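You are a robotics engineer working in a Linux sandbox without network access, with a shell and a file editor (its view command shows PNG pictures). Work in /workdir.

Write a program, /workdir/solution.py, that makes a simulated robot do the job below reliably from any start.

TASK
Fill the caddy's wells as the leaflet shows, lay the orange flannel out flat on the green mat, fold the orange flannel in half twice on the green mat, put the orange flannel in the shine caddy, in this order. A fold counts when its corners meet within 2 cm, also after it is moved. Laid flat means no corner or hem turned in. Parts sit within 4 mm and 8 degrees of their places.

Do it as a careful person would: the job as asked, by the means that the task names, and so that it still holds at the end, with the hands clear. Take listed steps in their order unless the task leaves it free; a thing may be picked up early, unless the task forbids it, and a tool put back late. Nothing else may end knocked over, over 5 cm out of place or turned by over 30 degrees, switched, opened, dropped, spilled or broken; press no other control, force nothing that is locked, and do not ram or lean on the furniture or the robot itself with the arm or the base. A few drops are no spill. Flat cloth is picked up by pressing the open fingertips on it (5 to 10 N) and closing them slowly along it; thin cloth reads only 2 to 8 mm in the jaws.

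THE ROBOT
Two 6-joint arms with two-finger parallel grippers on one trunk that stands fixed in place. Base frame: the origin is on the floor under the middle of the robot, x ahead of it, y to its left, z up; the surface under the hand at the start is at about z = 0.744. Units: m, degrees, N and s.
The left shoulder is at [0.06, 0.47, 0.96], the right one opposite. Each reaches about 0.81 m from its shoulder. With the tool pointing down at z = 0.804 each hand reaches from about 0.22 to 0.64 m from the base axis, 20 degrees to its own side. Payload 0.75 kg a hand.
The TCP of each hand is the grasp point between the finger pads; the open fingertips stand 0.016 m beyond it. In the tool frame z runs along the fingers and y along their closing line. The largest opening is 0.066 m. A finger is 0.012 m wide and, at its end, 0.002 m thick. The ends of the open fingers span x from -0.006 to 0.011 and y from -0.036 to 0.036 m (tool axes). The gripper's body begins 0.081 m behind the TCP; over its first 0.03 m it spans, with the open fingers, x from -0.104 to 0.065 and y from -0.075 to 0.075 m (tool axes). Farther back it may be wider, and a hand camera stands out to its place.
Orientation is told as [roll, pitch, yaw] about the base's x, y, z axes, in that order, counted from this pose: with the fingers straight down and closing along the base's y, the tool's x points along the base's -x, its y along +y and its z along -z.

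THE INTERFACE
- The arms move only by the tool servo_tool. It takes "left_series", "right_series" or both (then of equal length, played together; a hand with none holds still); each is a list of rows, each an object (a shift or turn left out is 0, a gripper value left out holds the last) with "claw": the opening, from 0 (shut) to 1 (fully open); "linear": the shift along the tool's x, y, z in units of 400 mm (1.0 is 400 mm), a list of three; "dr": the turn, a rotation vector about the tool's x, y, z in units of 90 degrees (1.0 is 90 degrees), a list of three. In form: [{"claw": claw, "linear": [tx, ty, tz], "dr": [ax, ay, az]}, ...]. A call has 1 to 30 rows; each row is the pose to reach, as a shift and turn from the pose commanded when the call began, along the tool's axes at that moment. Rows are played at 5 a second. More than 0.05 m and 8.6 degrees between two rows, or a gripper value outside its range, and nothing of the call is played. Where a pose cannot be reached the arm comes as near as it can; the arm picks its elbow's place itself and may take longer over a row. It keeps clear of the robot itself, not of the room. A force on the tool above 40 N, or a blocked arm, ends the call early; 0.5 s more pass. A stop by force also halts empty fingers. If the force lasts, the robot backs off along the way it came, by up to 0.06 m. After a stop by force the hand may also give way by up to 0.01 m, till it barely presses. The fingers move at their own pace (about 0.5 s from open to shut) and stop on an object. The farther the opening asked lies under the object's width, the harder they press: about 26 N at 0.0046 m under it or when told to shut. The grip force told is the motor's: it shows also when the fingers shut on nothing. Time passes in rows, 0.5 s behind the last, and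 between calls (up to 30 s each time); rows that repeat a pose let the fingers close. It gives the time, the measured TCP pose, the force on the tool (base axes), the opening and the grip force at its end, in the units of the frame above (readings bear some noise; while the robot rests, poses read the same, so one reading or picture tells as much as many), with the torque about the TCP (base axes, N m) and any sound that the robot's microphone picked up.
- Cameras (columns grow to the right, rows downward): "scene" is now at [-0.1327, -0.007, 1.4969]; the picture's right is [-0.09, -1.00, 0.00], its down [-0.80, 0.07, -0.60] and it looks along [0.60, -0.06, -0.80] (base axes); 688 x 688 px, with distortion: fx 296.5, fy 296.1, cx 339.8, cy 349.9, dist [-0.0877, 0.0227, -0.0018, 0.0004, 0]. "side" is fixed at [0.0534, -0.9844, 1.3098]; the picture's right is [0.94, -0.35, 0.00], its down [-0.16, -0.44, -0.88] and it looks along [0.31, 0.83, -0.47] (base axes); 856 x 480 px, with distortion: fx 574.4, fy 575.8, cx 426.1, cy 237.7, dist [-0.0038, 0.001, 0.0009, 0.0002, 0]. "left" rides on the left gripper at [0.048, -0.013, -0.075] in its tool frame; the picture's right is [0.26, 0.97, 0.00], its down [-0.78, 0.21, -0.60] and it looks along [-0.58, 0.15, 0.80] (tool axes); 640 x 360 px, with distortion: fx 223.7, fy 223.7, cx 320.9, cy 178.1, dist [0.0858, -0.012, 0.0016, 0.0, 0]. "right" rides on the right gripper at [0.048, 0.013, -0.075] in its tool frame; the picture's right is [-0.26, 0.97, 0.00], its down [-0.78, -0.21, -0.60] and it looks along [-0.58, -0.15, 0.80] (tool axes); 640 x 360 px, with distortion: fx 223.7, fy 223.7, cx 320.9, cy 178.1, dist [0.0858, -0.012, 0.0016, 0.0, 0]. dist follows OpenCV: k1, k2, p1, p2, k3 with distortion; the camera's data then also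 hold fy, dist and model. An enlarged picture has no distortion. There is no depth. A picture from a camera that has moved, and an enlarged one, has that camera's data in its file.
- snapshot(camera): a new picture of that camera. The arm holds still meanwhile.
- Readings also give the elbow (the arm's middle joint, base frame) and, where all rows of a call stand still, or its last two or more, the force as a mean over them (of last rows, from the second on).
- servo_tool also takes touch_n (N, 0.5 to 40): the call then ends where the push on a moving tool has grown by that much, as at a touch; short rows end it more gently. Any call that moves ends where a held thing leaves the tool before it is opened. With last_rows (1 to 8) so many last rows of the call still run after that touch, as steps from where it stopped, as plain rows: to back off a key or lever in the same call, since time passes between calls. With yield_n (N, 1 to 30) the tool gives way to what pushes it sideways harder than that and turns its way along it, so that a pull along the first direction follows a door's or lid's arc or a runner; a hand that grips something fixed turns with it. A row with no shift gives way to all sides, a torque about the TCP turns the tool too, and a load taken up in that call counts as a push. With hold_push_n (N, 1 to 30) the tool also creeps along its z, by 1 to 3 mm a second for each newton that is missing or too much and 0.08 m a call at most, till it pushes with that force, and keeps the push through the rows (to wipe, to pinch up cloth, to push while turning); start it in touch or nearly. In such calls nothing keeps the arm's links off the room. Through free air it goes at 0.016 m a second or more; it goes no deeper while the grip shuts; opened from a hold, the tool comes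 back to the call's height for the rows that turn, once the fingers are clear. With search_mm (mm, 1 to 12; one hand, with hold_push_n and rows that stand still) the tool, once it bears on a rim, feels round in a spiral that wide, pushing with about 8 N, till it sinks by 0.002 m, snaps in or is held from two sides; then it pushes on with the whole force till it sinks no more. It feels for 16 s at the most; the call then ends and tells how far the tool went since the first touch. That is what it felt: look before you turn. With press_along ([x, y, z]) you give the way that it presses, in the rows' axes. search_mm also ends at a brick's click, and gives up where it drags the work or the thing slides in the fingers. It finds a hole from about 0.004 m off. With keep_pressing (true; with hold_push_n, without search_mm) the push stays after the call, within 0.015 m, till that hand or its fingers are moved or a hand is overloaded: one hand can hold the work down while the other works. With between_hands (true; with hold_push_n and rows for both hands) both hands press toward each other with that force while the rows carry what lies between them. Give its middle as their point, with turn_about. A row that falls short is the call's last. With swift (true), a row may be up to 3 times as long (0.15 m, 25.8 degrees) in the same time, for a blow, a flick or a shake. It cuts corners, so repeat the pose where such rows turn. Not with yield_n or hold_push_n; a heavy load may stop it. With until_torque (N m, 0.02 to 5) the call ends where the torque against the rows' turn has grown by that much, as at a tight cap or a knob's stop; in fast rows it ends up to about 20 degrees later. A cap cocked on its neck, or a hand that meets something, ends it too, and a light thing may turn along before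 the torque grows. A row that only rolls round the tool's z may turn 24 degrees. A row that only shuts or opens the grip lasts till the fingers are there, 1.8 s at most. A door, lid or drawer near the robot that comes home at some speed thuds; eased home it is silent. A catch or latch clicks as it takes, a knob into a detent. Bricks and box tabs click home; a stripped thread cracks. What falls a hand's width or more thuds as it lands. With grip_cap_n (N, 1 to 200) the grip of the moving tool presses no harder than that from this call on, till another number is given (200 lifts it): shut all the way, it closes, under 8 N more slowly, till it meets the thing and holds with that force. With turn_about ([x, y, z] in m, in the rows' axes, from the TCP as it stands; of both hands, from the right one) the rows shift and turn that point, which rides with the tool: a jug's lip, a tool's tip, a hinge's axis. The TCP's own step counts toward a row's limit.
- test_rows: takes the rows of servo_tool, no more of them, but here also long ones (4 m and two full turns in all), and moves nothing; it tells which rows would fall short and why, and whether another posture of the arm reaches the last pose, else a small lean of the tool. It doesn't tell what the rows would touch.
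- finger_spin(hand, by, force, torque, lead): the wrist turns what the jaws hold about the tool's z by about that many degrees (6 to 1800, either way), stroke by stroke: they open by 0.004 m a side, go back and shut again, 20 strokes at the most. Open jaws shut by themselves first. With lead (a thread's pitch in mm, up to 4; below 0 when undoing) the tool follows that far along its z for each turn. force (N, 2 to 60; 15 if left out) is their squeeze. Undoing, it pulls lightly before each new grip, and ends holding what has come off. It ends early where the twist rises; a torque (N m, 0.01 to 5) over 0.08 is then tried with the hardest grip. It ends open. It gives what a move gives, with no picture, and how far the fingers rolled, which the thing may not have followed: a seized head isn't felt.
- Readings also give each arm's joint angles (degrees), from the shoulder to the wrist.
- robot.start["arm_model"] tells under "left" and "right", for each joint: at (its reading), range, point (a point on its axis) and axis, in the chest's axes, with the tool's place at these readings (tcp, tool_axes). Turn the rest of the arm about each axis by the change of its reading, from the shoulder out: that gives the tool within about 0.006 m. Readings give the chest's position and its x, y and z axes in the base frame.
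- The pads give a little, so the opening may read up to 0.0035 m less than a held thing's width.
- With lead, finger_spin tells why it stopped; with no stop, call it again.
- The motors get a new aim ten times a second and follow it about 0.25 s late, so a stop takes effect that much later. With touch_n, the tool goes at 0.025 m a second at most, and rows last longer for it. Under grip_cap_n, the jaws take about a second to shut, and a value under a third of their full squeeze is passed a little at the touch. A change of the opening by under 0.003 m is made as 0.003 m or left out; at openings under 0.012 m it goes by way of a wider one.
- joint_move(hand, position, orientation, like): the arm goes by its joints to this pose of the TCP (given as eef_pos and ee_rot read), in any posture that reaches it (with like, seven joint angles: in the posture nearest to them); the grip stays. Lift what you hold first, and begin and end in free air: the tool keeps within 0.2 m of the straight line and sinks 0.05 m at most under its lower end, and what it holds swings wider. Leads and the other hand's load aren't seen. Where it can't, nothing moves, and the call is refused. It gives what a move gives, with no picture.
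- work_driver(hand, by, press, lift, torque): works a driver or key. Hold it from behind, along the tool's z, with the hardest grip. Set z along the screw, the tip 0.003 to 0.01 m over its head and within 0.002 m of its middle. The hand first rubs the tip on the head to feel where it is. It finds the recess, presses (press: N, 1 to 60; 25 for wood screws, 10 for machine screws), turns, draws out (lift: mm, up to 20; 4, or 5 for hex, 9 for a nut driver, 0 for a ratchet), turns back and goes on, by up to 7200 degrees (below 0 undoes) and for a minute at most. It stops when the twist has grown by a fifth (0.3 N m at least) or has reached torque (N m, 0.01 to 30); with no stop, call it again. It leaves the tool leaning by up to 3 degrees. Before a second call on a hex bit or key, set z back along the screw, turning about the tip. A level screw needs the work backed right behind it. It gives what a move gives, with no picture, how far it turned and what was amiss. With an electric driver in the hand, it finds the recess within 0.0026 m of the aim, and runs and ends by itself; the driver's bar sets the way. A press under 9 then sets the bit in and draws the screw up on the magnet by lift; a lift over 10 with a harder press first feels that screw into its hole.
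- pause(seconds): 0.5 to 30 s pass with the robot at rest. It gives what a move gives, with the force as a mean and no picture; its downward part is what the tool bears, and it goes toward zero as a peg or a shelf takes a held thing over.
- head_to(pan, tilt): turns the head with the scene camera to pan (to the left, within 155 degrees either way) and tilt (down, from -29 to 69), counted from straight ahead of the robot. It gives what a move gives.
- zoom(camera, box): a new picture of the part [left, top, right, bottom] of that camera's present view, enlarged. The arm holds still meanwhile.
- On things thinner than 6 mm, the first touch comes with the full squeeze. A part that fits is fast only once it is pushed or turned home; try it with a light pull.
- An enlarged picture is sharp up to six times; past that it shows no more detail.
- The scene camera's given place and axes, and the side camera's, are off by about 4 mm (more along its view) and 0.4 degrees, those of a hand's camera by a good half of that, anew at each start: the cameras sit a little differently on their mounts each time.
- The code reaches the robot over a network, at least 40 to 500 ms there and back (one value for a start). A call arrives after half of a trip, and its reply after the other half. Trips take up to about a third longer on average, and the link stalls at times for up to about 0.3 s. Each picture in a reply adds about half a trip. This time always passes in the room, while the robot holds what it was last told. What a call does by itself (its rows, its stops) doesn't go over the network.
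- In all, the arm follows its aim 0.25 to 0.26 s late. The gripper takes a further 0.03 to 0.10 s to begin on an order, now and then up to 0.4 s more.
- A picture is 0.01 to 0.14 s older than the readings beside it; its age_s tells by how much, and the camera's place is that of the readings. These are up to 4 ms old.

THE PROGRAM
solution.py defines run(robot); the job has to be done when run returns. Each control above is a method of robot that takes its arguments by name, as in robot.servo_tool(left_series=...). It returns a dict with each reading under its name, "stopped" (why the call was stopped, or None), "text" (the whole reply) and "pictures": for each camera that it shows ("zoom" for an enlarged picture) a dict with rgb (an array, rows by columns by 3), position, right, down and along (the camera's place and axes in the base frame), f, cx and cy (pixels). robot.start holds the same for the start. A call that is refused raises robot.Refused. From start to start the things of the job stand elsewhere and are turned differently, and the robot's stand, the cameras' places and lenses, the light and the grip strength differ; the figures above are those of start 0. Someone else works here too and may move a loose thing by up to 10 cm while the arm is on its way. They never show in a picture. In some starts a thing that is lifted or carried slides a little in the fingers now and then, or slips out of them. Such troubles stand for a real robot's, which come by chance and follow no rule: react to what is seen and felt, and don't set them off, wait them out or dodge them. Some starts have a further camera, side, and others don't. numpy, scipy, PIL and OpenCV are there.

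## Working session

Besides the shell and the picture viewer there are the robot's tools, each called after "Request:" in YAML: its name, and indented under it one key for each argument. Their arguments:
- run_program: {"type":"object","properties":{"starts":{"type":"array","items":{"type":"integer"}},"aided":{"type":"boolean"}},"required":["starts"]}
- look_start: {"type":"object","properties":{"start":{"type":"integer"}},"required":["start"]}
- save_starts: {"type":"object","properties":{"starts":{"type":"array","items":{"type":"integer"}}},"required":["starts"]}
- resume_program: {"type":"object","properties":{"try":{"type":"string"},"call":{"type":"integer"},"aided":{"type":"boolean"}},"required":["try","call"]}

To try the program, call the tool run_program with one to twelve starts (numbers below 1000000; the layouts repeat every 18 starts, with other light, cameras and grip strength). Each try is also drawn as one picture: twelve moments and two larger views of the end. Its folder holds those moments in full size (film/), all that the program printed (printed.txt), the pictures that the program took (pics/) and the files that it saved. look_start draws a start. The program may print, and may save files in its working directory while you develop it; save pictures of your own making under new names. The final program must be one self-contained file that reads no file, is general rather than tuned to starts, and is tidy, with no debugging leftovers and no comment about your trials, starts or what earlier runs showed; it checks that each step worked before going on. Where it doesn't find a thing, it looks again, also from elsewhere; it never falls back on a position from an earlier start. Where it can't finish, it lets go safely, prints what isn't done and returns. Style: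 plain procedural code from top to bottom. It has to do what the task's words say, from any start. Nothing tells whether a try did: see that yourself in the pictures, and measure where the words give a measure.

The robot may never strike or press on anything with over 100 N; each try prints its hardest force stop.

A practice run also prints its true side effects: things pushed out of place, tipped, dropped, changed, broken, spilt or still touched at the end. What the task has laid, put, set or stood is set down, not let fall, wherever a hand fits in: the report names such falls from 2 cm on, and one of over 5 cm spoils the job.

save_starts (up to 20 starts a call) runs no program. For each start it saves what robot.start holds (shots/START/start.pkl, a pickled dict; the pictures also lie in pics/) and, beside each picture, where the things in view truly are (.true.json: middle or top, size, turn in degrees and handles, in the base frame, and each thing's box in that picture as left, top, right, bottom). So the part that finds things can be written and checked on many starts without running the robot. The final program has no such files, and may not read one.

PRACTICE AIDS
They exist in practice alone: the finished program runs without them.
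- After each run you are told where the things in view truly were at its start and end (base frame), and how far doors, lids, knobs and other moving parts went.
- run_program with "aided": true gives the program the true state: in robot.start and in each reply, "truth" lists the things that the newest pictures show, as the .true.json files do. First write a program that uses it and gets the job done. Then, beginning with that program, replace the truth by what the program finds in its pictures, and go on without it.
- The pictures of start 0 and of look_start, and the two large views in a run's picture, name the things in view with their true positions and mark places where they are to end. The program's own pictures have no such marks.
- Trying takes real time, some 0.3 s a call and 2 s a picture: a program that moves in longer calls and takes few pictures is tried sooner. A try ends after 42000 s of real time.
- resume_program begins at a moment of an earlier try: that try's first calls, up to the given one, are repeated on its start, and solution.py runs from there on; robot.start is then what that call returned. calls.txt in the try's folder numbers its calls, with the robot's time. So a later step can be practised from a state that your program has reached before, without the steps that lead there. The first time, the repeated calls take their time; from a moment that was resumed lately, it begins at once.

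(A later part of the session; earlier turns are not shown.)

```bash
cd /workdir && cat dev/20_survey.py
```

```text
# ---------------------------------------------------------------- the mat and the caddy

BENCH_Z, MAT_Z, TRAY_Z, DECK_Z, WALL_Z = 0.740, 0.744, 0.746, 0.759, 0.770
MAT_HALF = 0.18
CADDY_HALF = np.array([0.1475, 0.125])
DECK_BACK = -0.06  # where the deck with the wells meets the tray, along the caddy
WELLS = np.array([[-0.1025, 0.083], [-0.1025, 0.020], [-0.1025, -0.037], [-0.1025, -0.095]])
WELL_RADII = np.array([0.029, 0.015, 0.023, 0.0175])
BENCH_LOW, BENCH_HIGH = (0.17, -0.75), (0.85, 0.80)  # the part of the bench that is searched


def log_colours(view, blur=0.8):
    return np.log(cv2.GaussianBlur(view["rgb"].astype(np.float32), (0, 0), blur) + 6)


def patches(mask, smallest):
    """The connected parts of a mask, largest first."""
    count, labels, stats, _ = cv2.connectedComponentsWithStats(mask.astype(np.uint8), connectivity=4)
    order = sorted(range(1, count), key=lambda k: -stats[k, cv2.CC_STAT_AREA])
    return [labels == k for k in order if stats[k, cv2.CC_STAT_AREA] >= smallest]


def opened(mask, size):
    kernel = cv2.getStructuringElement(cv2.MORPH_ELLIPSE, (size, size))
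    return cv2.morphologyEx(mask.astype(np.uint8), cv2.MORPH_OPEN, kernel) > 0


def filled(mask):
    outlines, _ = cv2.findContours(mask.astype(np.uint8), cv2.RETR_EXTERNAL, cv2.CHAIN_APPROX_SIMPLE)
    return cv2.drawContours(np.zeros(mask.shape, np.uint8), outlines, -1, 1, cv2.FILLED) > 0


def bench_colour(colours):
    """The most common pale, nearly grey colour among these."""
    colours = colours.reshape(-1, 3)
    grey = colours[(np.ptp(colours, axis=1) < 0.3) & (colours.mean(1) > np.median(colours.mean(1)) - 0.1)]
    return np.median(grey, axis=0)


def spot_mat(view):
    """The rough frame of the mat: a dark green square of the right size, whose near edge may be hidden."""
    cell = 0.003
    grid = level_grid(BENCH_LOW, BENCH_HIGH, cell, MAT_Z)
    colours = sample(log_colours(view), project(view, grid))
    tint = colours - bench_colour(colours)
    green = tint[..., 1] - (tint[..., 0] + tint[..., 2]) / 2
    for patch in patches(opened((tint.mean(-1) < -0.25) & (green > 0.045), 5), 0.05 / cell ** 2):
        points = grid[patch]
        yaw = wrapped(math.radians(cv2.minAreaRect(points[:, :2].astype(np.float32))[2]), math.pi / 2)
        low, high = np.percentile(to_frame((0, 0, yaw), points), [0.5, 99.5], axis=0)
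        if abs(high[1] - low[1] - 2 * MAT_HALF) < 0.04:
            middle = from_frame((0, 0, yaw), [high[0] - MAT_HALF, (low[1] + high[1]) / 2, 0])
            return np.array([middle[0], middle[1], yaw])
    return None


def spot_caddy(view):
    """The rough frame of the caddy, from the green floors of its wells in the wood."""
    cell = 0.002
    grid = level_grid(BENCH_LOW, BENCH_HIGH, cell, DECK_Z)
    colours = sample(log_colours(view, 0.5), project(view, grid))
    tint = colours - bench_colour(colours)
    wood = tint[..., 0] - tint[..., 1] > 0.15
    felt = opened(tint[..., 1] - (tint[..., 0] + tint[..., 2]) / 2 > 0.12, 3)
    holes = [grid[patch].mean(0) for patch in patches(felt, 20) if patch.sum() < 0.003 / cell ** 2]
    outline = np.array([[x, y, 0] for x in np.linspace(-0.05, 0.13, 6) for y in np.linspace(-0.11, 0.11, 6)])
    rim = np.array([heading(angle) for angle in np.linspace(0, 2 * math.pi, 12, endpoint=False)])
    inner = np.concatenate([np.r_[well, 0] + 0.35 * radius * rim for well, radius in zip(WELLS, WELL_RADII)])
    outer = np.concatenate([np.r_[well, 0] + (radius + 0.006) * rim for well, radius in zip(WELLS, WELL_RADII)])
    best, found = 2.2, None
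    for first, second in ((0, 2), (0, 3), (1, 3)):
        for a in holes:
            for b in holes:
                if abs(np.linalg.norm(a - b) - np.linalg.norm(WELLS[first] - WELLS[second])) < 0.01:
                    yaw = wrapped(bearing(a - b) - math.pi / 2)
                    middle = (a + b) / 2 - from_frame((0, 0, yaw), np.r_[(WELLS[first] + WELLS[second]) / 2, 0])
                    frame = np.array([middle[0], middle[1], yaw])
                    shares = [sample(wood.astype(np.float32), (from_frame(frame, part)[:, 1::-1] - BENCH_LOW[::-1])
                                     / cell).mean() for part in (outline, outer, inner)]
                    score = shares[0] + shares[1] + 1 - shares[2]
                    if score > best:
                        best, found = score, frame
    return found


def box_outline(view, frame, half, top, count):
    """Points and outward normals, in its frame, along the outline that a low box shows against the bench."""
    eye = to_frame(frame, view["position"])
    points, normals = [], []
    for axis, sign in ((0, 1), (0, -1), (1, 1), (1, -1)):
        side = np.zeros((count, 3))
        side[:, axis] = sign * half[axis]
        side[:, 1 - axis] = np.linspace(-0.94, 0.94, count) * half[1 - axis]
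        side[:, 2] = BENCH_Z if sign * eye[axis] > half[axis] else top(side)
        points.append(side)
        normals.append(np.tile(sign * np.eye(3)[axis], (count, 1)))
    return np.concatenate(points), np.concatenate(normals)


def ring(radius, count):
    normals = np.array([heading(angle) for angle in np.linspace(0, 2 * math.pi, count, endpoint=False)])
    return radius * normals, normals


def well_outlines(numbers):
    rings = [ring(WELL_RADII[k], 28) for k in numbers]
    return (np.concatenate([points + np.r_[WELLS[k], DECK_Z] for k, (points, _) in zip(numbers, rings)]),
            np.concatenate([normals for _, normals in rings]))


# Points that enclose a finger, in tool axes, with y counted outward from its gripping face.
FINGER = np.array([[0.0095, -0.0015, 0.017], [-0.003, -0.0015, 0.017], [0.0095, 0.004, 0.017], [0.019, 0.026, -0.030],
                   [0.027, 0.025, -0.046], [0.025, 0.026, -0.058], [0.024, -0.001, -0.050], [-0.024, -0.001, -0.056],
                   [-0.024, 0.045, -0.060], [0.010, 0.045, -0.060]])


def free_of_fingers(view):
    """A mask of the pixels that the camera's own hand does not cover."""
    mask = np.ones(view["rgb"].shape[:2], np.float32)
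    mask[:2], mask[-2:], mask[:, :2], mask[:, -2:] = 0, 0, 0, 0
    if "hand" in view:
        for sign in (1, -1):
            pixels = project(in_tool_frame(view), (FINGER + [0, view["opening"] / 2, 0]) * [1, sign, 1])
            cv2.fillConvexPoly(mask, cv2.convexHull(np.round(pixels).astype(np.int32)), 0)
    return mask


def find_edges(view, points, normals, reach, strength, free, tangents=None):
    """Searches across each outline point for its edge. Gives the points found, their pixels and pixel normals."""
    colours = view.setdefault("colours", None)
    if colours is None:
        colours = view["colours"] = log_colours(view)
    tangents = np.cross(normals, UP) if tangents is None else tangents
    pixels = project(view, points)
    along = project(view, points + 0.0005 * tangents) - pixels
    across = along[:, ::-1] * [-1, 1] / (np.linalg.norm(along, axis=1, keepdims=True) + 1e-9)
    across *= np.sign(((project(view, points + 0.0005 * normals) - pixels) * across).sum(1, keepdims=True))
    offsets = np.arange(-reach - 2.0, reach + 2.1, 0.5)
    line = pixels[:, None] + offsets[None, :, None] * across[:, None]
    values, usable = sample(colours, line), sample(free, line) > 0.99
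    usable = usable[:, :-8] & usable[:, 8:]
    scores = strength(values[:, :-8], values[:, 8:]) * usable
    steps = np.linalg.norm(np.exp(values[:, 5:-3]) - np.exp(values[:, 3:-5]), axis=-1) * (scores > 0)
    best = (steps * scores)[:, 1:-1].argmax(1) + 1
    before, peak, after = (steps[np.arange(len(points)), best + k] for k in (-1, 0, 1))
    shift = offsets[4:-4][best] + 0.25 * (before - after) / np.minimum(before - 2 * peak + after, -1e-6)
    ahead = (points - view["position"]) @ view["along"] > 0.02
    good = ahead & (np.minimum(before, after) > 0) & (peak >= np.maximum(before, after)) & usable[:, len(offsets) // 2 - 4]
    return good, (pixels + shift[:, None] * across)[good], across[good]


def edge_misses(view, points, pixels, normals):
    return ((project(view, points) - pixels) * normals).sum(1)


def mat_edges(view, frame, reach, free):
    inside = project(view, from_frame(frame, level_grid((-0.14, -0.14), (0.15, 0.15), 0.01, MAT_Z).reshape(-1, 3)))
    inside = inside[sample(free, inside) > 0.99]
    if len(inside) < 10:
        return np.zeros((0, 3)), np.zeros((0, 2)), np.zeros((0, 2))
    mat = np.median(sample(log_colours(view), inside), axis=0)

    def strength(inner, outer):
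        tint = inner - mat
        like_mat = (np.ptp(tint, axis=-1) < 0.14) & (np.abs(tint.mean(-1)) < 0.5)
        step = outer - inner
        return np.clip(step.mean(-1) - 0.12, 0, 0.3) * like_mat * (np.ptp(step, axis=-1) < 0.4)

    points, normals = box_outline(view, frame, (MAT_HALF, MAT_HALF), lambda side: MAT_Z, 36)
    shown = from_frame(frame, points)[:, 0] > hidden_before(view)
    points, normals = points[shown], normals[shown]
    good, pixels, across = find_edges(view, from_frame(frame, points), from_frame((0, 0, frame[2]), normals), reach,
                                      strength, free)
    return points[good], pixels, across


def hidden_before(view):
    """The bench nearer than this x is hidden from the camera by the robot's stand."""
    eye = view["position"]
    beyond = (PLATFORM_X - eye[0]) * (PLATFORM_Z - BENCH_Z) / max(eye[2] - PLATFORM_Z, 0.01)
    return PLATFORM_X + max(beyond, 0.0) + 0.012


def caddy_edges(view, frame, reach, free, wells):
    def wood_to_bench(inner, outer):
        step = outer - inner
        return np.clip(step[..., 2] - step[..., 0] - 0.25, 0, 0.4) * (step[..., 2] > 0.1)

    def well_to_wood(inner, outer):
        return np.clip(outer[..., 0] - inner[..., 0] - 0.15, 0, 0.4) * (outer[..., 0] - outer[..., 2] > 0.25)

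    parts = [(box_outline(view, frame, CADDY_HALF, lambda side: np.where(side[:, 0] > DECK_BACK, WALL_Z, DECK_Z), 26),
              wood_to_bench)]
    if wells:
        parts.append((well_outlines(wells), well_to_wood))
    found = []
    for (points, normals), strength in parts:
        good, pixels, across = find_edges(view, from_frame(frame, points), from_frame((0, 0, frame[2]), normals),
                                          reach, strength, free)
        found.append((points[good], pixels, across))
    return [np.concatenate(column) for column in zip(*found)]


def corners_of(frame, half, z):
    return from_frame(frame, [[a * half[0], b * half[1], z] for a, b in ((1, 1), (-1, 1), (-1, -1), (1, -1))])


def survey():
    """Finds the mat and the caddy, and from their shapes the errors of the scene camera's given place."""
    for attempt in range(3):
        view = scene_view()
        mat, caddy = spot_mat(view), spot_caddy(view)
        if mat is not None and caddy is not None:
            break
        command("head_to", pan=(-12.0, 12.0, 0.0)[attempt], tilt=55.0)
    else:
        raise Trouble("the mat or the caddy was not found")
    views = [scene_zoom(corners_of(mat, (MAT_HALF + 0.03, MAT_HALF + 0.03), MAT_Z)),
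             scene_zoom(corners_of(caddy, CADDY_HALF + 0.03, DECK_Z))]
    fit_survey(views, mat, caddy)


def fit_survey(views, mat, caddy):
    spread = np.r_[[0.005] * 3, [0.007] * 3]
    guess = np.r_[np.zeros(6), mat, caddy]
    for reach in (22, 10, 5, 4):
        marks = []
        for view in views:
            seen, free = corrected_scene(view, guess[:6]), free_of_fingers(view)
            marks.append((view, mat_edges(seen, guess[6:9], reach, free),
                          caddy_edges(seen, guess[9:], reach, free, range(4) if reach < 20 else ())))

        def misses(x):
            return np.concatenate([edge_misses(corrected_scene(view, x[:6]), from_frame(frame, points), pixels, normals)
                                   for view, *both in marks
                                   for frame, (points, pixels, normals) in zip((x[6:9], x[9:]), both)]
                                  + [3 * x[:6] / spread])

        fit = least_squares(misses, guess, loss="soft_l1", f_scale=max(0.7, reach / 8), x_scale=0.005)
        guess = fit.x
    state["scene errors"], state["mat"], state["caddy"] = guess[:6], guess[6:9], guess[9:]
    return fit.fun[:-6]


# ---------------------------------------------------------------- calibrating the arms

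# Poses from which each hand's camera sees the mat and the caddy: x and y from the mat's middle, z, facing, lean.
LOOKOUTS = {
    "left": [(0.03, 0.30, 0.92, -10, 0), (-0.11, 0.32, 0.93, -40, 5), (0.0, 0.15, 0.89, -100, 10),
             (-0.03, 0.12, 0.90, -70, 5), (-0.20, 0.15, 0.91, -80, 25), (0.03, -0.08, 0.92, -60, 25),
             (-0.10, -0.07, 0.95, -30, 10), (-0.11, 0.01, 0.89, 30, 30)],
    "right": [(-0.10, -0.38, 0.89, 30, -5), (0.05, -0.41, 0.91, 110, 25), (-0.14, -0.16, 0.89, 100, 0),
              (0.0, 0.0, 0.90, 110, 10), (-0.07, -0.10, 0.89, 50, 10), (-0.03, 0.02, 0.94, 10, 0),
              (-0.03, 0.0, 0.90, -35, 10), (-0.12, -0.19, 0.89, -20, 25)]}


def lookout(hand, x, y, z, facing, lean):
    position = from_frame(state["mat"], [x, y, z])
    position[0] = max(position[0], PLATFORM_X + 0.05)
    out = outward(hand, position)
    axes = tool_axes(state["mat"][2] + math.radians(facing), out * math.radians(lean))
    for _ in range(30):
        if not within_reach(hand, position + 0.02 * out, axes):
            position = position - 0.01 * out
    return position, axes


# The outline of each open fingertip as the right hand's camera sees it, in the plane of the tips (tool x and y).
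TIP_OUTLINES = ([(0.0028, 0.0454), (0.0074, 0.0333), (0.0073, 0.0319), (-0.0025, 0.0317), (-0.0161, 0.0363)],
                [(0.0030, -0.0513), (0.0073, -0.0349), (0.0073, -0.0334), (-0.0020, -0.0332), (-0.0139, -0.0410)])


def tip_edges(view, reach):
    """Edge marks on the open fingertips, which show how the camera sits on its mount."""
    def dark_to_light(inner, outer):
        return np.clip((outer - inner).mean(-1) - 0.4, 0, 0.3)

    points, normals = [], []
    for outline in TIP_OUTLINES:
        corners = np.array([[x, -y * SIDE[view["hand"]], TIP] for x, y in outline])
        inside = corners[[0, 2, 3, 4]].mean(0) + [0, 0.003 * np.sign(corners[0, 1]), 0]
        for a, b in ((0, 1), (2, 3), (3, 4)):
            normal = unit(np.cross(corners[b] - corners[a], UP))
            for share in np.linspace(0.25, 0.75, 4):
                points.append(corners[a] + share * (corners[b] - corners[a]))
                normals.append(normal * np.sign(normal @ (points[-1] - inside)))
    points = np.array(points)
    good, pixels, across = find_edges(in_tool_frame(view), points, np.array(normals), reach, dark_to_light,
                                      np.ones(view["rgb"].shape[:2], np.float32))
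    return points[good], pixels, across


# Expected sizes of: joint offsets, give under load, backlash, shift of the arm's foot, of the tool, of the camera,
# and turn of the camera.
ERROR_SPREAD = np.r_[[0.03] * 6, 1e-4, 0.01, 0.01, 0.03, 0.03, 0.03, [1e-4] * 3, [0.004] * 3, [0.004] * 3, [0.001] * 3,
                     [0.0025] * 3, [0.003] * 3]


def fit_arm(views):
    """The errors of an arm's readings, from its camera's views of the mat, the caddy and its own fingertips."""
    guess = np.zeros(30)
    for reach in (34, 22, 12, 7, 4, 3):
        marks = []
        for view in views:
            seen = corrected_hand(view, guess * ERROR_SPREAD)
            free = free_of_fingers(seen)
            mat, caddy = mat_edges(seen, state["mat"], reach, free), caddy_edges(seen, state["caddy"], reach, free,
                                                                                 range(4) if reach < 8 else ())
            marks.append((view, (np.r_[from_frame(state["mat"], mat[0]), from_frame(state["caddy"], caddy[0])],
                                 np.r_[mat[1], caddy[1]], np.r_[mat[2], caddy[2]]), tip_edges(seen, min(reach, 9))))

        def misses(x):
            rows = [2 * x]
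            for view, bench, tips in marks:
                seen = corrected_hand(view, x * ERROR_SPREAD)
                rows += [edge_misses(seen, *bench), edge_misses(in_tool_frame(seen), *tips)]
            return np.concatenate(rows)

        fit = least_squares(misses, guess, loss="soft_l1" if reach > 20 else "cauchy", f_scale=max(1.5, reach / 5),
                            ftol=1e-4, max_nfev=25)
        guess = fit.x
    return guess * ERROR_SPREAD, fit.fun[30:]


def calibrate(hand):
    """Shows the mat and the caddy to a hand's camera from several poses and learns where the hand truly is."""
    views = []
    for attempt in range(3):
        for number, (x, y, z, facing, lean) in enumerate(LOOKOUTS[hand]):
            position, axes = lookout(hand, x, y, z + 0.02 * attempt, facing + 7 * attempt, lean)
            if number == 0:
                move(hand, at_height(position, 1.0), axes, step=0.045, swing=True)
            move(hand, position, axes, step=0.04, swing=True)
            views.append(hand_view(hand))
        errors, misses = fit_arm(views)
        if np.sum(np.abs(misses) < 1.5) > max(0.7 * len(misses), 45 * len(views)):
            state["errors"][hand] = errors
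            state["goal"][hand] = hand_pose(hand)
            return
    raise Trouble(f"the {hand} hand's camera did not see the mat well enough")
```

```bash
cd /workdir && cat dev/25_hands.py dev/35_flannel.py dev/40_cloth.py dev/60_fold.py
```

```text
# ---------------------------------------------------------------- placing the fingertips

FINGERTIP = np.array([0.003, 0.0, TIP])  # midway between the ends of the fingers, in tool axes
# Points that enclose the gripper's body, the housing on its front and the camera on its back, in tool axes.
HAND_HULL = np.array([[x, y, z] for x in (-0.035, 0.035) for y in (-0.075, 0.075) for z in (-0.075, -0.15)]
                     + [[x, y, z] for x, z in ((-0.104, -0.081), (-0.13, -0.11), (-0.11, -0.15), (0.068, -0.06))
                        for y in (-0.028, 0.028)])


def tips_at(point, axes):
    return point - axes @ FINGERTIP, axes


def tips_of(hand):
    position, axes = hand_pose(hand)
    return position + axes @ FINGERTIP


def shifted(pose, shift):
    return pose[0] + shift, pose[1]


def level(vector):
    return unit(at_height(vector, 0.0))


def other(hand):
    return HANDS[hand == "left"]


def surface_at(point):
    if np.all(np.abs(to_frame(state["caddy"], point)[:2]) < CADDY_HALF):
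        return at_height(point, TRAY_Z)
    return at_height(point, MAT_Z if np.all(np.abs(to_frame(state["mat"], point)[:2]) < MAT_HALF + 0.01) else BENCH_Z)


def is_free(hand, position, axes):
    """Whether a pose is within reach, with a little to spare, and clear of the robot's stand and the leaflet."""
    hull = position + HAND_HULL @ axes.T
    beyond = to_frame(state["mat"], hull)[:, 0] - MAT_HALF - 0.5 * (hull[:, 2] - BENCH_Z)
    return bool(not np.any((hull[:, 0] < PLATFORM_X + 0.005) & (hull[:, 2] < PLATFORM_Z + 0.005))
                and not np.any((beyond > 0) & (hull[:, 2] < 1.03) & (hull[:, 1] < state["mat"][1] + 0.13))
                and within_reach(hand, position + 0.012 * outward(hand, position) - 0.01 * UP, axes))


def leaning(hand, point, facing, toward, leans, pitch=0.0):
    """The first free pose with the fingertips at a point, among those that lean toward a direction by these degrees."""
    for lean in leans:
        pose = tips_at(point, tool_axes(facing, np.radians(lean * toward + pitch * heading(facing))))
        if is_free(hand, *pose):
            return pose
    return None


def carrying(hand, point, facing, pitch=0.0, toward=None):
    """A free pose with the fingertips at a point, or as near it as there is one, leaning no more than it must."""
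    home = at_height(SHOULDER[hand] + 0.35 * heading(-0.7 * SIDE[hand]), max(point[2], 0.9))
    for share in np.linspace(0, 1, 41):
        place = point + share * (home - point)
        pose = (leaning(hand, place, facing, outward(hand, place) if toward is None else toward, range(0, 75, 2), pitch)
                or leaning(hand, place, facing, -heading(0), range(3, 31, 3), pitch))
        if pose is not None:
            return pose
    raise Trouble("a place is out of reach")


def apart(poses):
    """Whether the two hands are clear of each other in these poses."""
    hulls = [poses[hand][0] + HAND_HULL @ poses[hand][1].T for hand in HANDS]
    return any((hulls[0] @ heading(angle)).min() > (hulls[1] @ heading(angle)).max() for angle in np.arange(0, 3.2, 0.2))


def go(poses, shift=np.zeros(3), **options):
    return follow({hand: [shifted(pose, shift)] for hand, pose in poses.items()}, **options)


def goals(hands):
    return {hand: state["goal"][hand] for hand in hands}


def approach(poses, height=0.07):
    """Brings hands from where they are to a height over their poses, keeping well above the bench."""
    paths = {}
    for hand, pose in poses.items():
        above = shifted(pose, height * UP)
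        on_way = blend(hand, state["goal"][hand], above, 0.6, True)
        paths[hand] = [(at_height(on_way[0], max(on_way[0][2], 0.93)), on_way[1]), above]
    follow(paths, step=0.045, swing=True)


# ---------------------------------------------------------------- seeing the flannel

FLANNEL = 0.27  # the length of its sides
FIRST_STRIPE = 0.06  # how far from a corner the first red stripe crosses each hem
CLOTH_Z = 0.745
CELL = 0.001


def bench_tint(view):
    """How much redder than blue the grey bench looks in a wide view."""
    grid = level_grid(BENCH_LOW, BENCH_HIGH, 0.004, MAT_Z)
    colour = bench_colour(sample(log_colours(view), project(view, grid)))
    return colour[0] - colour[2]


def map_flannel(view, low, high, cell=CELL):
    """Maps of the flannel from above, or None. Its warmth is about 1.3 where it faces the camera, less on folds."""
    grid = level_grid(low, high, cell, CLOTH_Z)
    red, green, blue = np.moveaxis(sample(log_colours(view, 0.6), project(view, grid)), -1, 0)
    warmth = np.where(red > 0, red - blue - state["tint"], 0)
    over_caddy = np.all(np.abs(to_frame(state["caddy"], grid)[..., :2] - [0.008, -0.008]) < CADDY_HALF + 0.012 + cell, -1)
    found = patches(warmth > np.where(over_caddy, 0.9, 0.4), 0.008 / cell ** 2)
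    found = [patch for patch in found if np.mean(warmth[patch] > 0.95) > 0.3]
    if not found:
        return None
    redness = red - green - 0.39 * warmth
    return {"grid": grid, "warmth": warmth, "stripes": redness - np.median(redness[found[0]]), "mask": filled(found[0])}


def outline_of(flannel):
    """The outline as evenly spaced points, anticlockwise from above."""
    rows = max(cv2.findContours(flannel["mask"].astype(np.uint8), cv2.RETR_EXTERNAL, cv2.CHAIN_APPROX_NONE)[0], key=len)
    points = gaussian_filter1d(flannel["grid"][rows[:, 0, 1], rows[:, 0, 0]], 0.8, axis=0, mode="wrap")
    if cv2.contourArea(points[:, :2].astype(np.float32), True) < 0:
        points = points[::-1]
    points = np.r_[points, points[:1]]
    run = np.r_[0, np.cumsum(np.linalg.norm(np.diff(points, axis=0), axis=1))]
    return np.stack([np.interp(np.arange(0, run[-1], CELL), run, points[:, k]) for k in range(3)], -1)


def mapped(flannel, name, points):
    """Values of one of the flannel's maps at points."""
    cells = (np.asarray(points) - flannel["grid"][0, 0])[..., 1::-1] / CELL
    return sample(flannel[name].astype(np.float32), cells)


def fit_line(points):
    """The middle and direction of points along a line, and how far they stray from it."""
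    middle = points.mean(0)
    _, spreads, directions = np.linalg.svd(points - middle, full_matrices=False)
    return middle, directions[0] * np.sign(directions[0] @ (points[-1] - points[0])), spreads[1] / len(points) ** 0.5


def first_stripe(flannel, leg, side):
    """How far along a stretch of the outline the first stripe meets it."""
    inward = side * np.cross(UP, leg[8:] - leg[:-8]) / (8 * CELL)
    redness = np.mean([mapped(flannel, "stripes", leg[4:-4] + inset * inward) for inset in (0.003, 0.005, 0.007)], 0)
    hits = np.flatnonzero((redness > 0.07) & (redness == maximum_filter1d(redness, 9)))
    return (hits[0] + 4) * CELL if len(hits) else math.inf


def find_tips(flannel):
    """The points where the outline juts out, each with its two legs and how much it looks like a flat corner."""
    outline = flannel["outline"]
    bends = sum(np.arctan2(np.cross(outline - np.roll(outline, span, 0), np.roll(outline, -span, 0) - outline)[:, 2],
                           ((outline - np.roll(outline, span, 0)) * (np.roll(outline, -span, 0) - outline)).sum(1))
                for span in (4, 10, 20)) / 3
    tips = []
    for index in np.flatnonzero((bends == maximum_filter1d(bends, 41, mode="wrap")) & (bends > 0.5)):
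        around = np.roll(outline, -index, 0)
        legs = [around[:85], np.r_[around[:1], around[:-85:-1]]]
        lines = [fit_line(leg[3:40]) for leg in legs]
        inward = unit(np.cross(UP, lines[0][1] - lines[1][1]))
        angle = math.acos(np.clip(lines[0][1] @ lines[1][1], -1, 1))
        fan = np.array([around[0] + reach * turn(UP * angle * share) @ inward
                        for reach in np.arange(0.008, 0.04, 0.003) for share in np.linspace(-0.3, 0.3, 7)])
        marks = {"angle": angle, "stray": max(line[2] for line in lines), "spread": mapped(flannel, "warmth", fan).std(),
                 "first": first_stripe(flannel, legs[0], 1), "second": first_stripe(flannel, legs[1], -1)}
        stripes = np.mean([1 / (1 + ((marks[k] - FIRST_STRIPE) / 0.012) ** 2) if marks[k] < 1 else 0.25
                           for k in ("first", "second")])
        shape = 1 / (1 + (((angle - math.pi / 2) / 0.3) ** 2 + (marks["stray"] / 0.001) ** 2
                          + (marks["spread"] / 0.08) ** 2) / 4)
        half = np.clip(angle, 1.4, 2.0) / 2
        tips.append({"point": around[0], "inward": inward, "legs": [turn(UP * sign * half) @ inward for sign in (-1, 1)],
                     "corner": stripes ** 2 * (0.5 + 0.5 * shape) * 0.8 + 0.2 * shape, "marks": marks})
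    return tips


def fit_box(outline):
    """The corners where the four straight sides of an outline meet: far left, near left, near right, far right."""
    yaw = wrapped(math.radians(cv2.minAreaRect(outline[:, :2].astype(np.float32))[2]), math.pi / 2)
    local = to_frame((0, 0, yaw), outline)
    low, high = local.min(0), local.max(0)
    sides = []
    for axis, bound in ((0, high), (1, high), (0, low), (1, low)):
        share = (local[:, 1 - axis] - low[1 - axis]) / (high - low)[1 - axis]
        side = outline[(np.abs(local[:, axis] - bound[axis]) < 0.4 * (high - low)[axis]) & (np.abs(share - 0.5) < 0.36)]
        if len(side) < 10:
            return from_frame((0, 0, yaw), [[high[0], high[1], CLOTH_Z], [low[0], high[1], CLOTH_Z],
                                            [low[0], low[1], CLOTH_Z], [high[0], low[1], CLOTH_Z]])
        dx, dy, x, y = cv2.fitLine(side[:, :2].astype(np.float32) / CELL, cv2.DIST_HUBER, 0, 0.01, 0.01).ravel()
        sides.append(np.cross([x * CELL, y * CELL, 1.0], [dx, dy, 0.0]))
    meets = np.cross(sides, np.roll(sides, -1, 0))
    return np.c_[meets[:, :2] / meets[:, 2:], [CLOTH_Z] * 4]


def describe(flannel):
    flannel["outline"] = outline_of(flannel)
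    flannel["middle"] = flannel["grid"][flannel["mask"]].mean(0)
    flannel["area"] = flannel["mask"].sum() * CELL ** 2
    flannel["tips"] = find_tips(flannel)
    flannel["box"] = box = fit_box(flannel["outline"])
    flannel["sides"] = np.linalg.norm(box - np.roll(box, 1, 0), axis=1)
    flannel["gaps"] = np.linalg.norm(flannel["outline"] - box[:, None], axis=2).min(1)
    return flannel


def look_at_flannel():
    """Finds the flannel in a wide view and maps it from an enlarged one. The hands must be out of the way."""
    for attempt in range(3):
        view = scene_view()
        state["tint"] = bench_tint(view)
        rough = map_flannel(view, BENCH_LOW, BENCH_HIGH, 0.003)
        if rough is not None:
            points = rough["grid"][rough["mask"]]
            low, high = points.min(0) - 0.025, points.max(0) + 0.025
            flannel = map_flannel(scene_zoom(corners_of(np.r_[(low + high)[:2] / 2, 0], (high - low) / 2, CLOTH_Z)),
                                  low, high)
            if flannel is not None:
                return describe(flannel)
    raise Trouble("the flannel was not found")


# ---------------------------------------------------------------- handling cloth

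PINCH_WIDTH = 0.045
LAYER = 0.0018  # what each layer of a pinched ridge reads in the jaws


def pressing(hand, point, facing):
    """A free pose with both fingertips on the surface at a point, or None."""
    return leaning(hand, surface_at(point), facing, heading(facing), sorted(range(-44, 45, 2), key=abs))


def layers(hand):
    return opening(hand) / LAYER


def slide_jaws(hands, width, **options):
    """Brings the jaws slowly to a width. The rows sway a little, so that they keep their pace."""
    for _ in range(4):
        rows = 2 * math.ceil(max(abs(opening(hand) - width) for hand in hands) / 0.011 + 1e-6)
        aims = {hand: [shifted(state["aim"][hand], 0.0005 * (row % 2) * state["aim"][hand][1][:, 0])
                       for row in range(1, rows + 1)] for hand in hands}
        if not play(aims, {hand: claw_ramp(hand, width, rows) for hand in hands}, **options)["stopped"]:
            break


def push_down(hands, push):
    """The options of a call in which the hands press straight down."""
    return {"hold_push_n": push, "press_along": unit(-sum(state["goal"][hand][1][2] for hand in hands)).tolist()}


def rise(poses, height):
    """Lifts the hands off the surface that they pressed on."""
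    go(poses, height * UP, step=0.012)
    for hand in poses:
        reset_aim(hand)


def pinch(poses, push=5.0, width=PINCH_WIDTH, height=0.03):
    """From above their poses, presses the open fingertips on the cloth, closes them along it and lifts a little."""
    go(poses, 0.02 * UP, step=0.02, jaws=width)
    settle(poses, 0.0015, 2)
    go(poses, step=0.007)
    play({hand: [state["aim"][hand]] * 3 for hand in poses}, **push_down(poses, push))
    peek(poses, "push")
    slide_jaws(poses, 0.0, **push_down(poses, push))
    set_jaws({hand: 0.0 for hand in poses})
    peek(poses, "shut")
    rise(poses, height)
    peek(poses, "up")


def unpinch(poses, width=PINCH_WIDTH):
    """Puts pinched ridges down and smooths them out by opening the jaws along the cloth."""
    go(poses, step=0.008)
    slide_jaws(poses, min(width + 0.008, FULL_OPENING), **push_down(poses, 5.0))
    rise(poses, 0.04)


def lay_down(pose_at, hands, length):
    """Lowers cloth that hangs this long from the hands, so that it trails behind them.

    pose_at gives a hand's pose from how far it is short of its last place and how high over the mat."""
    def through(points, step):
        follow({hand: [pose_at(hand, *point) for point in points] for hand in hands}, step=step)

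    through([(length + 0.06, length + 0.025)], 0.02)
    peek(hands, "hang")
    through([(length - 0.02, length - 0.02), (0.045, 0.05), (0.0, 0.007)], 0.014)
    peek(hands, "laid")


def let_go(ways):
    """Opens the jaws and strokes the held ridges flat, each hand moving off in its direction."""
    poses = goals(ways)
    follow({hand: [shifted(poses[hand], 0.012 * way + 0.004 * UP)] for hand, way in ways.items()}, step=0.004, jaws=0.03)
    set_jaws({hand: 0.03 for hand in ways})
    follow({hand: [shifted(poses[hand], 0.03 * way + 0.012 * UP), shifted(poses[hand], 0.035 * way + 0.09 * UP)]
            for hand, way in ways.items()}, step=0.018)


# ---------------------------------------------------------------- folding

def on_mat(x, y, low, high):
    """The point nearest to x and y from which cloth, stretching from low to high along the mat's axes, lies on it."""
    local = np.clip(to_frame(state["mat"], [x, y, MAT_Z])[:2], 0.012 - MAT_HALF - np.array(low),
                    MAT_HALF - 0.012 - np.array(high))
    return from_frame(state["mat"], np.r_[local, MAT_Z])


def far_hand():
    """The hand that takes the far end of the second fold."""
    return "left" if state["mat"][1] > -0.01 else "right"


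def first_fold(flannel):
    """Lifts the flat flannel by both ends of its middle line and lays it down doubled, the fold toward the robot."""
    box = flannel["box"]
    ends = {"left": (box[0] + box[1]) / 2, "right": (box[2] + box[3]) / 2}
    across = level(ends["left"] - ends["right"])
    spots = {hand: ends[hand] - 0.028 * SIDE[hand] * across for hand in HANDS}
    poses = {hand: pressing(hand, spots[hand], bearing(SIDE[hand] * across)) for hand in HANDS}
    approach(poses)
    pinch(poses)
    half = np.linalg.norm(spots["left"] - spots["right"]) / 2
    ahead, across = heading(state["mat"][2]), heading(state["mat"][2] + math.pi / 2)
    end = on_mat(0.31, 0.03 * SIDE[far_hand()], (0, -FLANNEL / 2), (FLANNEL / 2, FLANNEL / 2))
    go(goals(HANDS), 0.12 * UP, step=0.02)
    lay_down(lambda hand, short, height: carrying(hand, end + (short + 0.015) * ahead + SIDE[hand] * half * across
                                                  + height * UP, bearing(SIDE[hand] * across)), HANDS, 0.125)
    let_go({hand: -ahead for hand in HANDS})


def second_fold(flannel):
    """Raises a ridge of both layers across the doubled flannel, lifts it by both ends and lays it down sideways."""
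    box, far = flannel["box"], far_hand()
    near = other(far)
    closed, hems = surface_at((box[1] + box[2]) / 2), surface_at((box[0] + box[3]) / 2)
    ahead, span = unit(hems - closed), np.linalg.norm(hems - closed)
    for number, reach in enumerate(STYLE["walk"]):
        poses = {far: pressing(far, closed + reach * span * ahead, bearing(ahead))}
        if number == 0:
            approach(poses)
        else:
            go({far: shifted(last, 0.006 * UP)}, step=0.012)
            slide_jaws([far], PINCH_WIDTH)
            go({far: shifted(last, 0.025 * UP)})
        pinch(poses, STYLE["push"], height=0.035 if number + 1 < len(STYLE["walk"]) else 0.015)
        last = poses[far]
    way = SIDE[near] * np.cross(UP, ahead)
    clamp = {near: carrying(near, closed + 0.02 * ahead + 0.005 * UP, bearing(ahead), 32, -way)}
    set_jaws({near: 0.04})
    approach({near: shifted(clamp[near], -0.04 * ahead)}, 0.05)
    go(clamp, 0.015 * UP - 0.01 * ahead, step=0.015)
    settle([near], 0.0015, 2)
    go(clamp, step=0.008)
    peek([near], "push")
    slide_jaws([near], 0.0)
    set_jaws({near: 0.0})
    peek([near], "up")
    gap = STYLE["walk"][-1] * span - 0.02
    ahead, way = heading(state["mat"][2]), SIDE[near] * heading(state["mat"][2] + math.pi / 2)
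    end = on_mat(closed[0], 0.01 * SIDE[far], (0, -0.14 * (near == "left")), (span, 0.14 * (near == "right")))

    def pose_at(hand, short, height):
        return carrying(hand, end + (0.02 + gap * (hand == far)) * ahead - (short + 0.015) * way + height * UP,
                        bearing(ahead), 32 * (hand == near), way * (1 if hand == far else -1))

    follow({hand: [shifted(state["goal"][hand], (0.13 if hand == far else 0.14) * UP)] for hand in HANDS}, step=0.02)
    lay_down(pose_at, HANDS, 0.125)
    let_go({hand: way for hand in HANDS})
    go(goals([near]), -0.05 * ahead + 0.05 * way + 0.03 * UP)
    park([near])


def stow(flannel):
    """Pinches all layers of the folded flannel, carries it level and sets it down in the caddy's tray."""
    box = flannel["box"]
    ends = {"left": (box[0] + box[1]) / 2, "right": (box[2] + box[3]) / 2}
    closed, hems = ends[other(far_hand())], ends[far_hand()]
    spot = closed + STYLE["stow"] * unit(hems - closed)
    facing = bearing(ends["left"] - ends["right"])
    poses = {"right": pressing("right", spot, facing)}
    approach(poses)
    pinch(poses, 8.0)
    offset = turn(UP * (state["caddy"][2] + math.pi / 2 - facing)) @ (spot - box.mean(0))
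    target = tips_at(from_frame(state["caddy"], [0.04, 0.0, TRAY_Z]) + offset, tool_axes(state["caddy"][2] + math.pi / 2))
    follow({"right": [shifted(poses["right"], 0.13 * UP), shifted(target, 0.13 * UP)]}, step=0.02)
    peek(["right"], "hang")
    unpinch({"right": target})
    go(goals(["right"]), 0.1 * UP)
```

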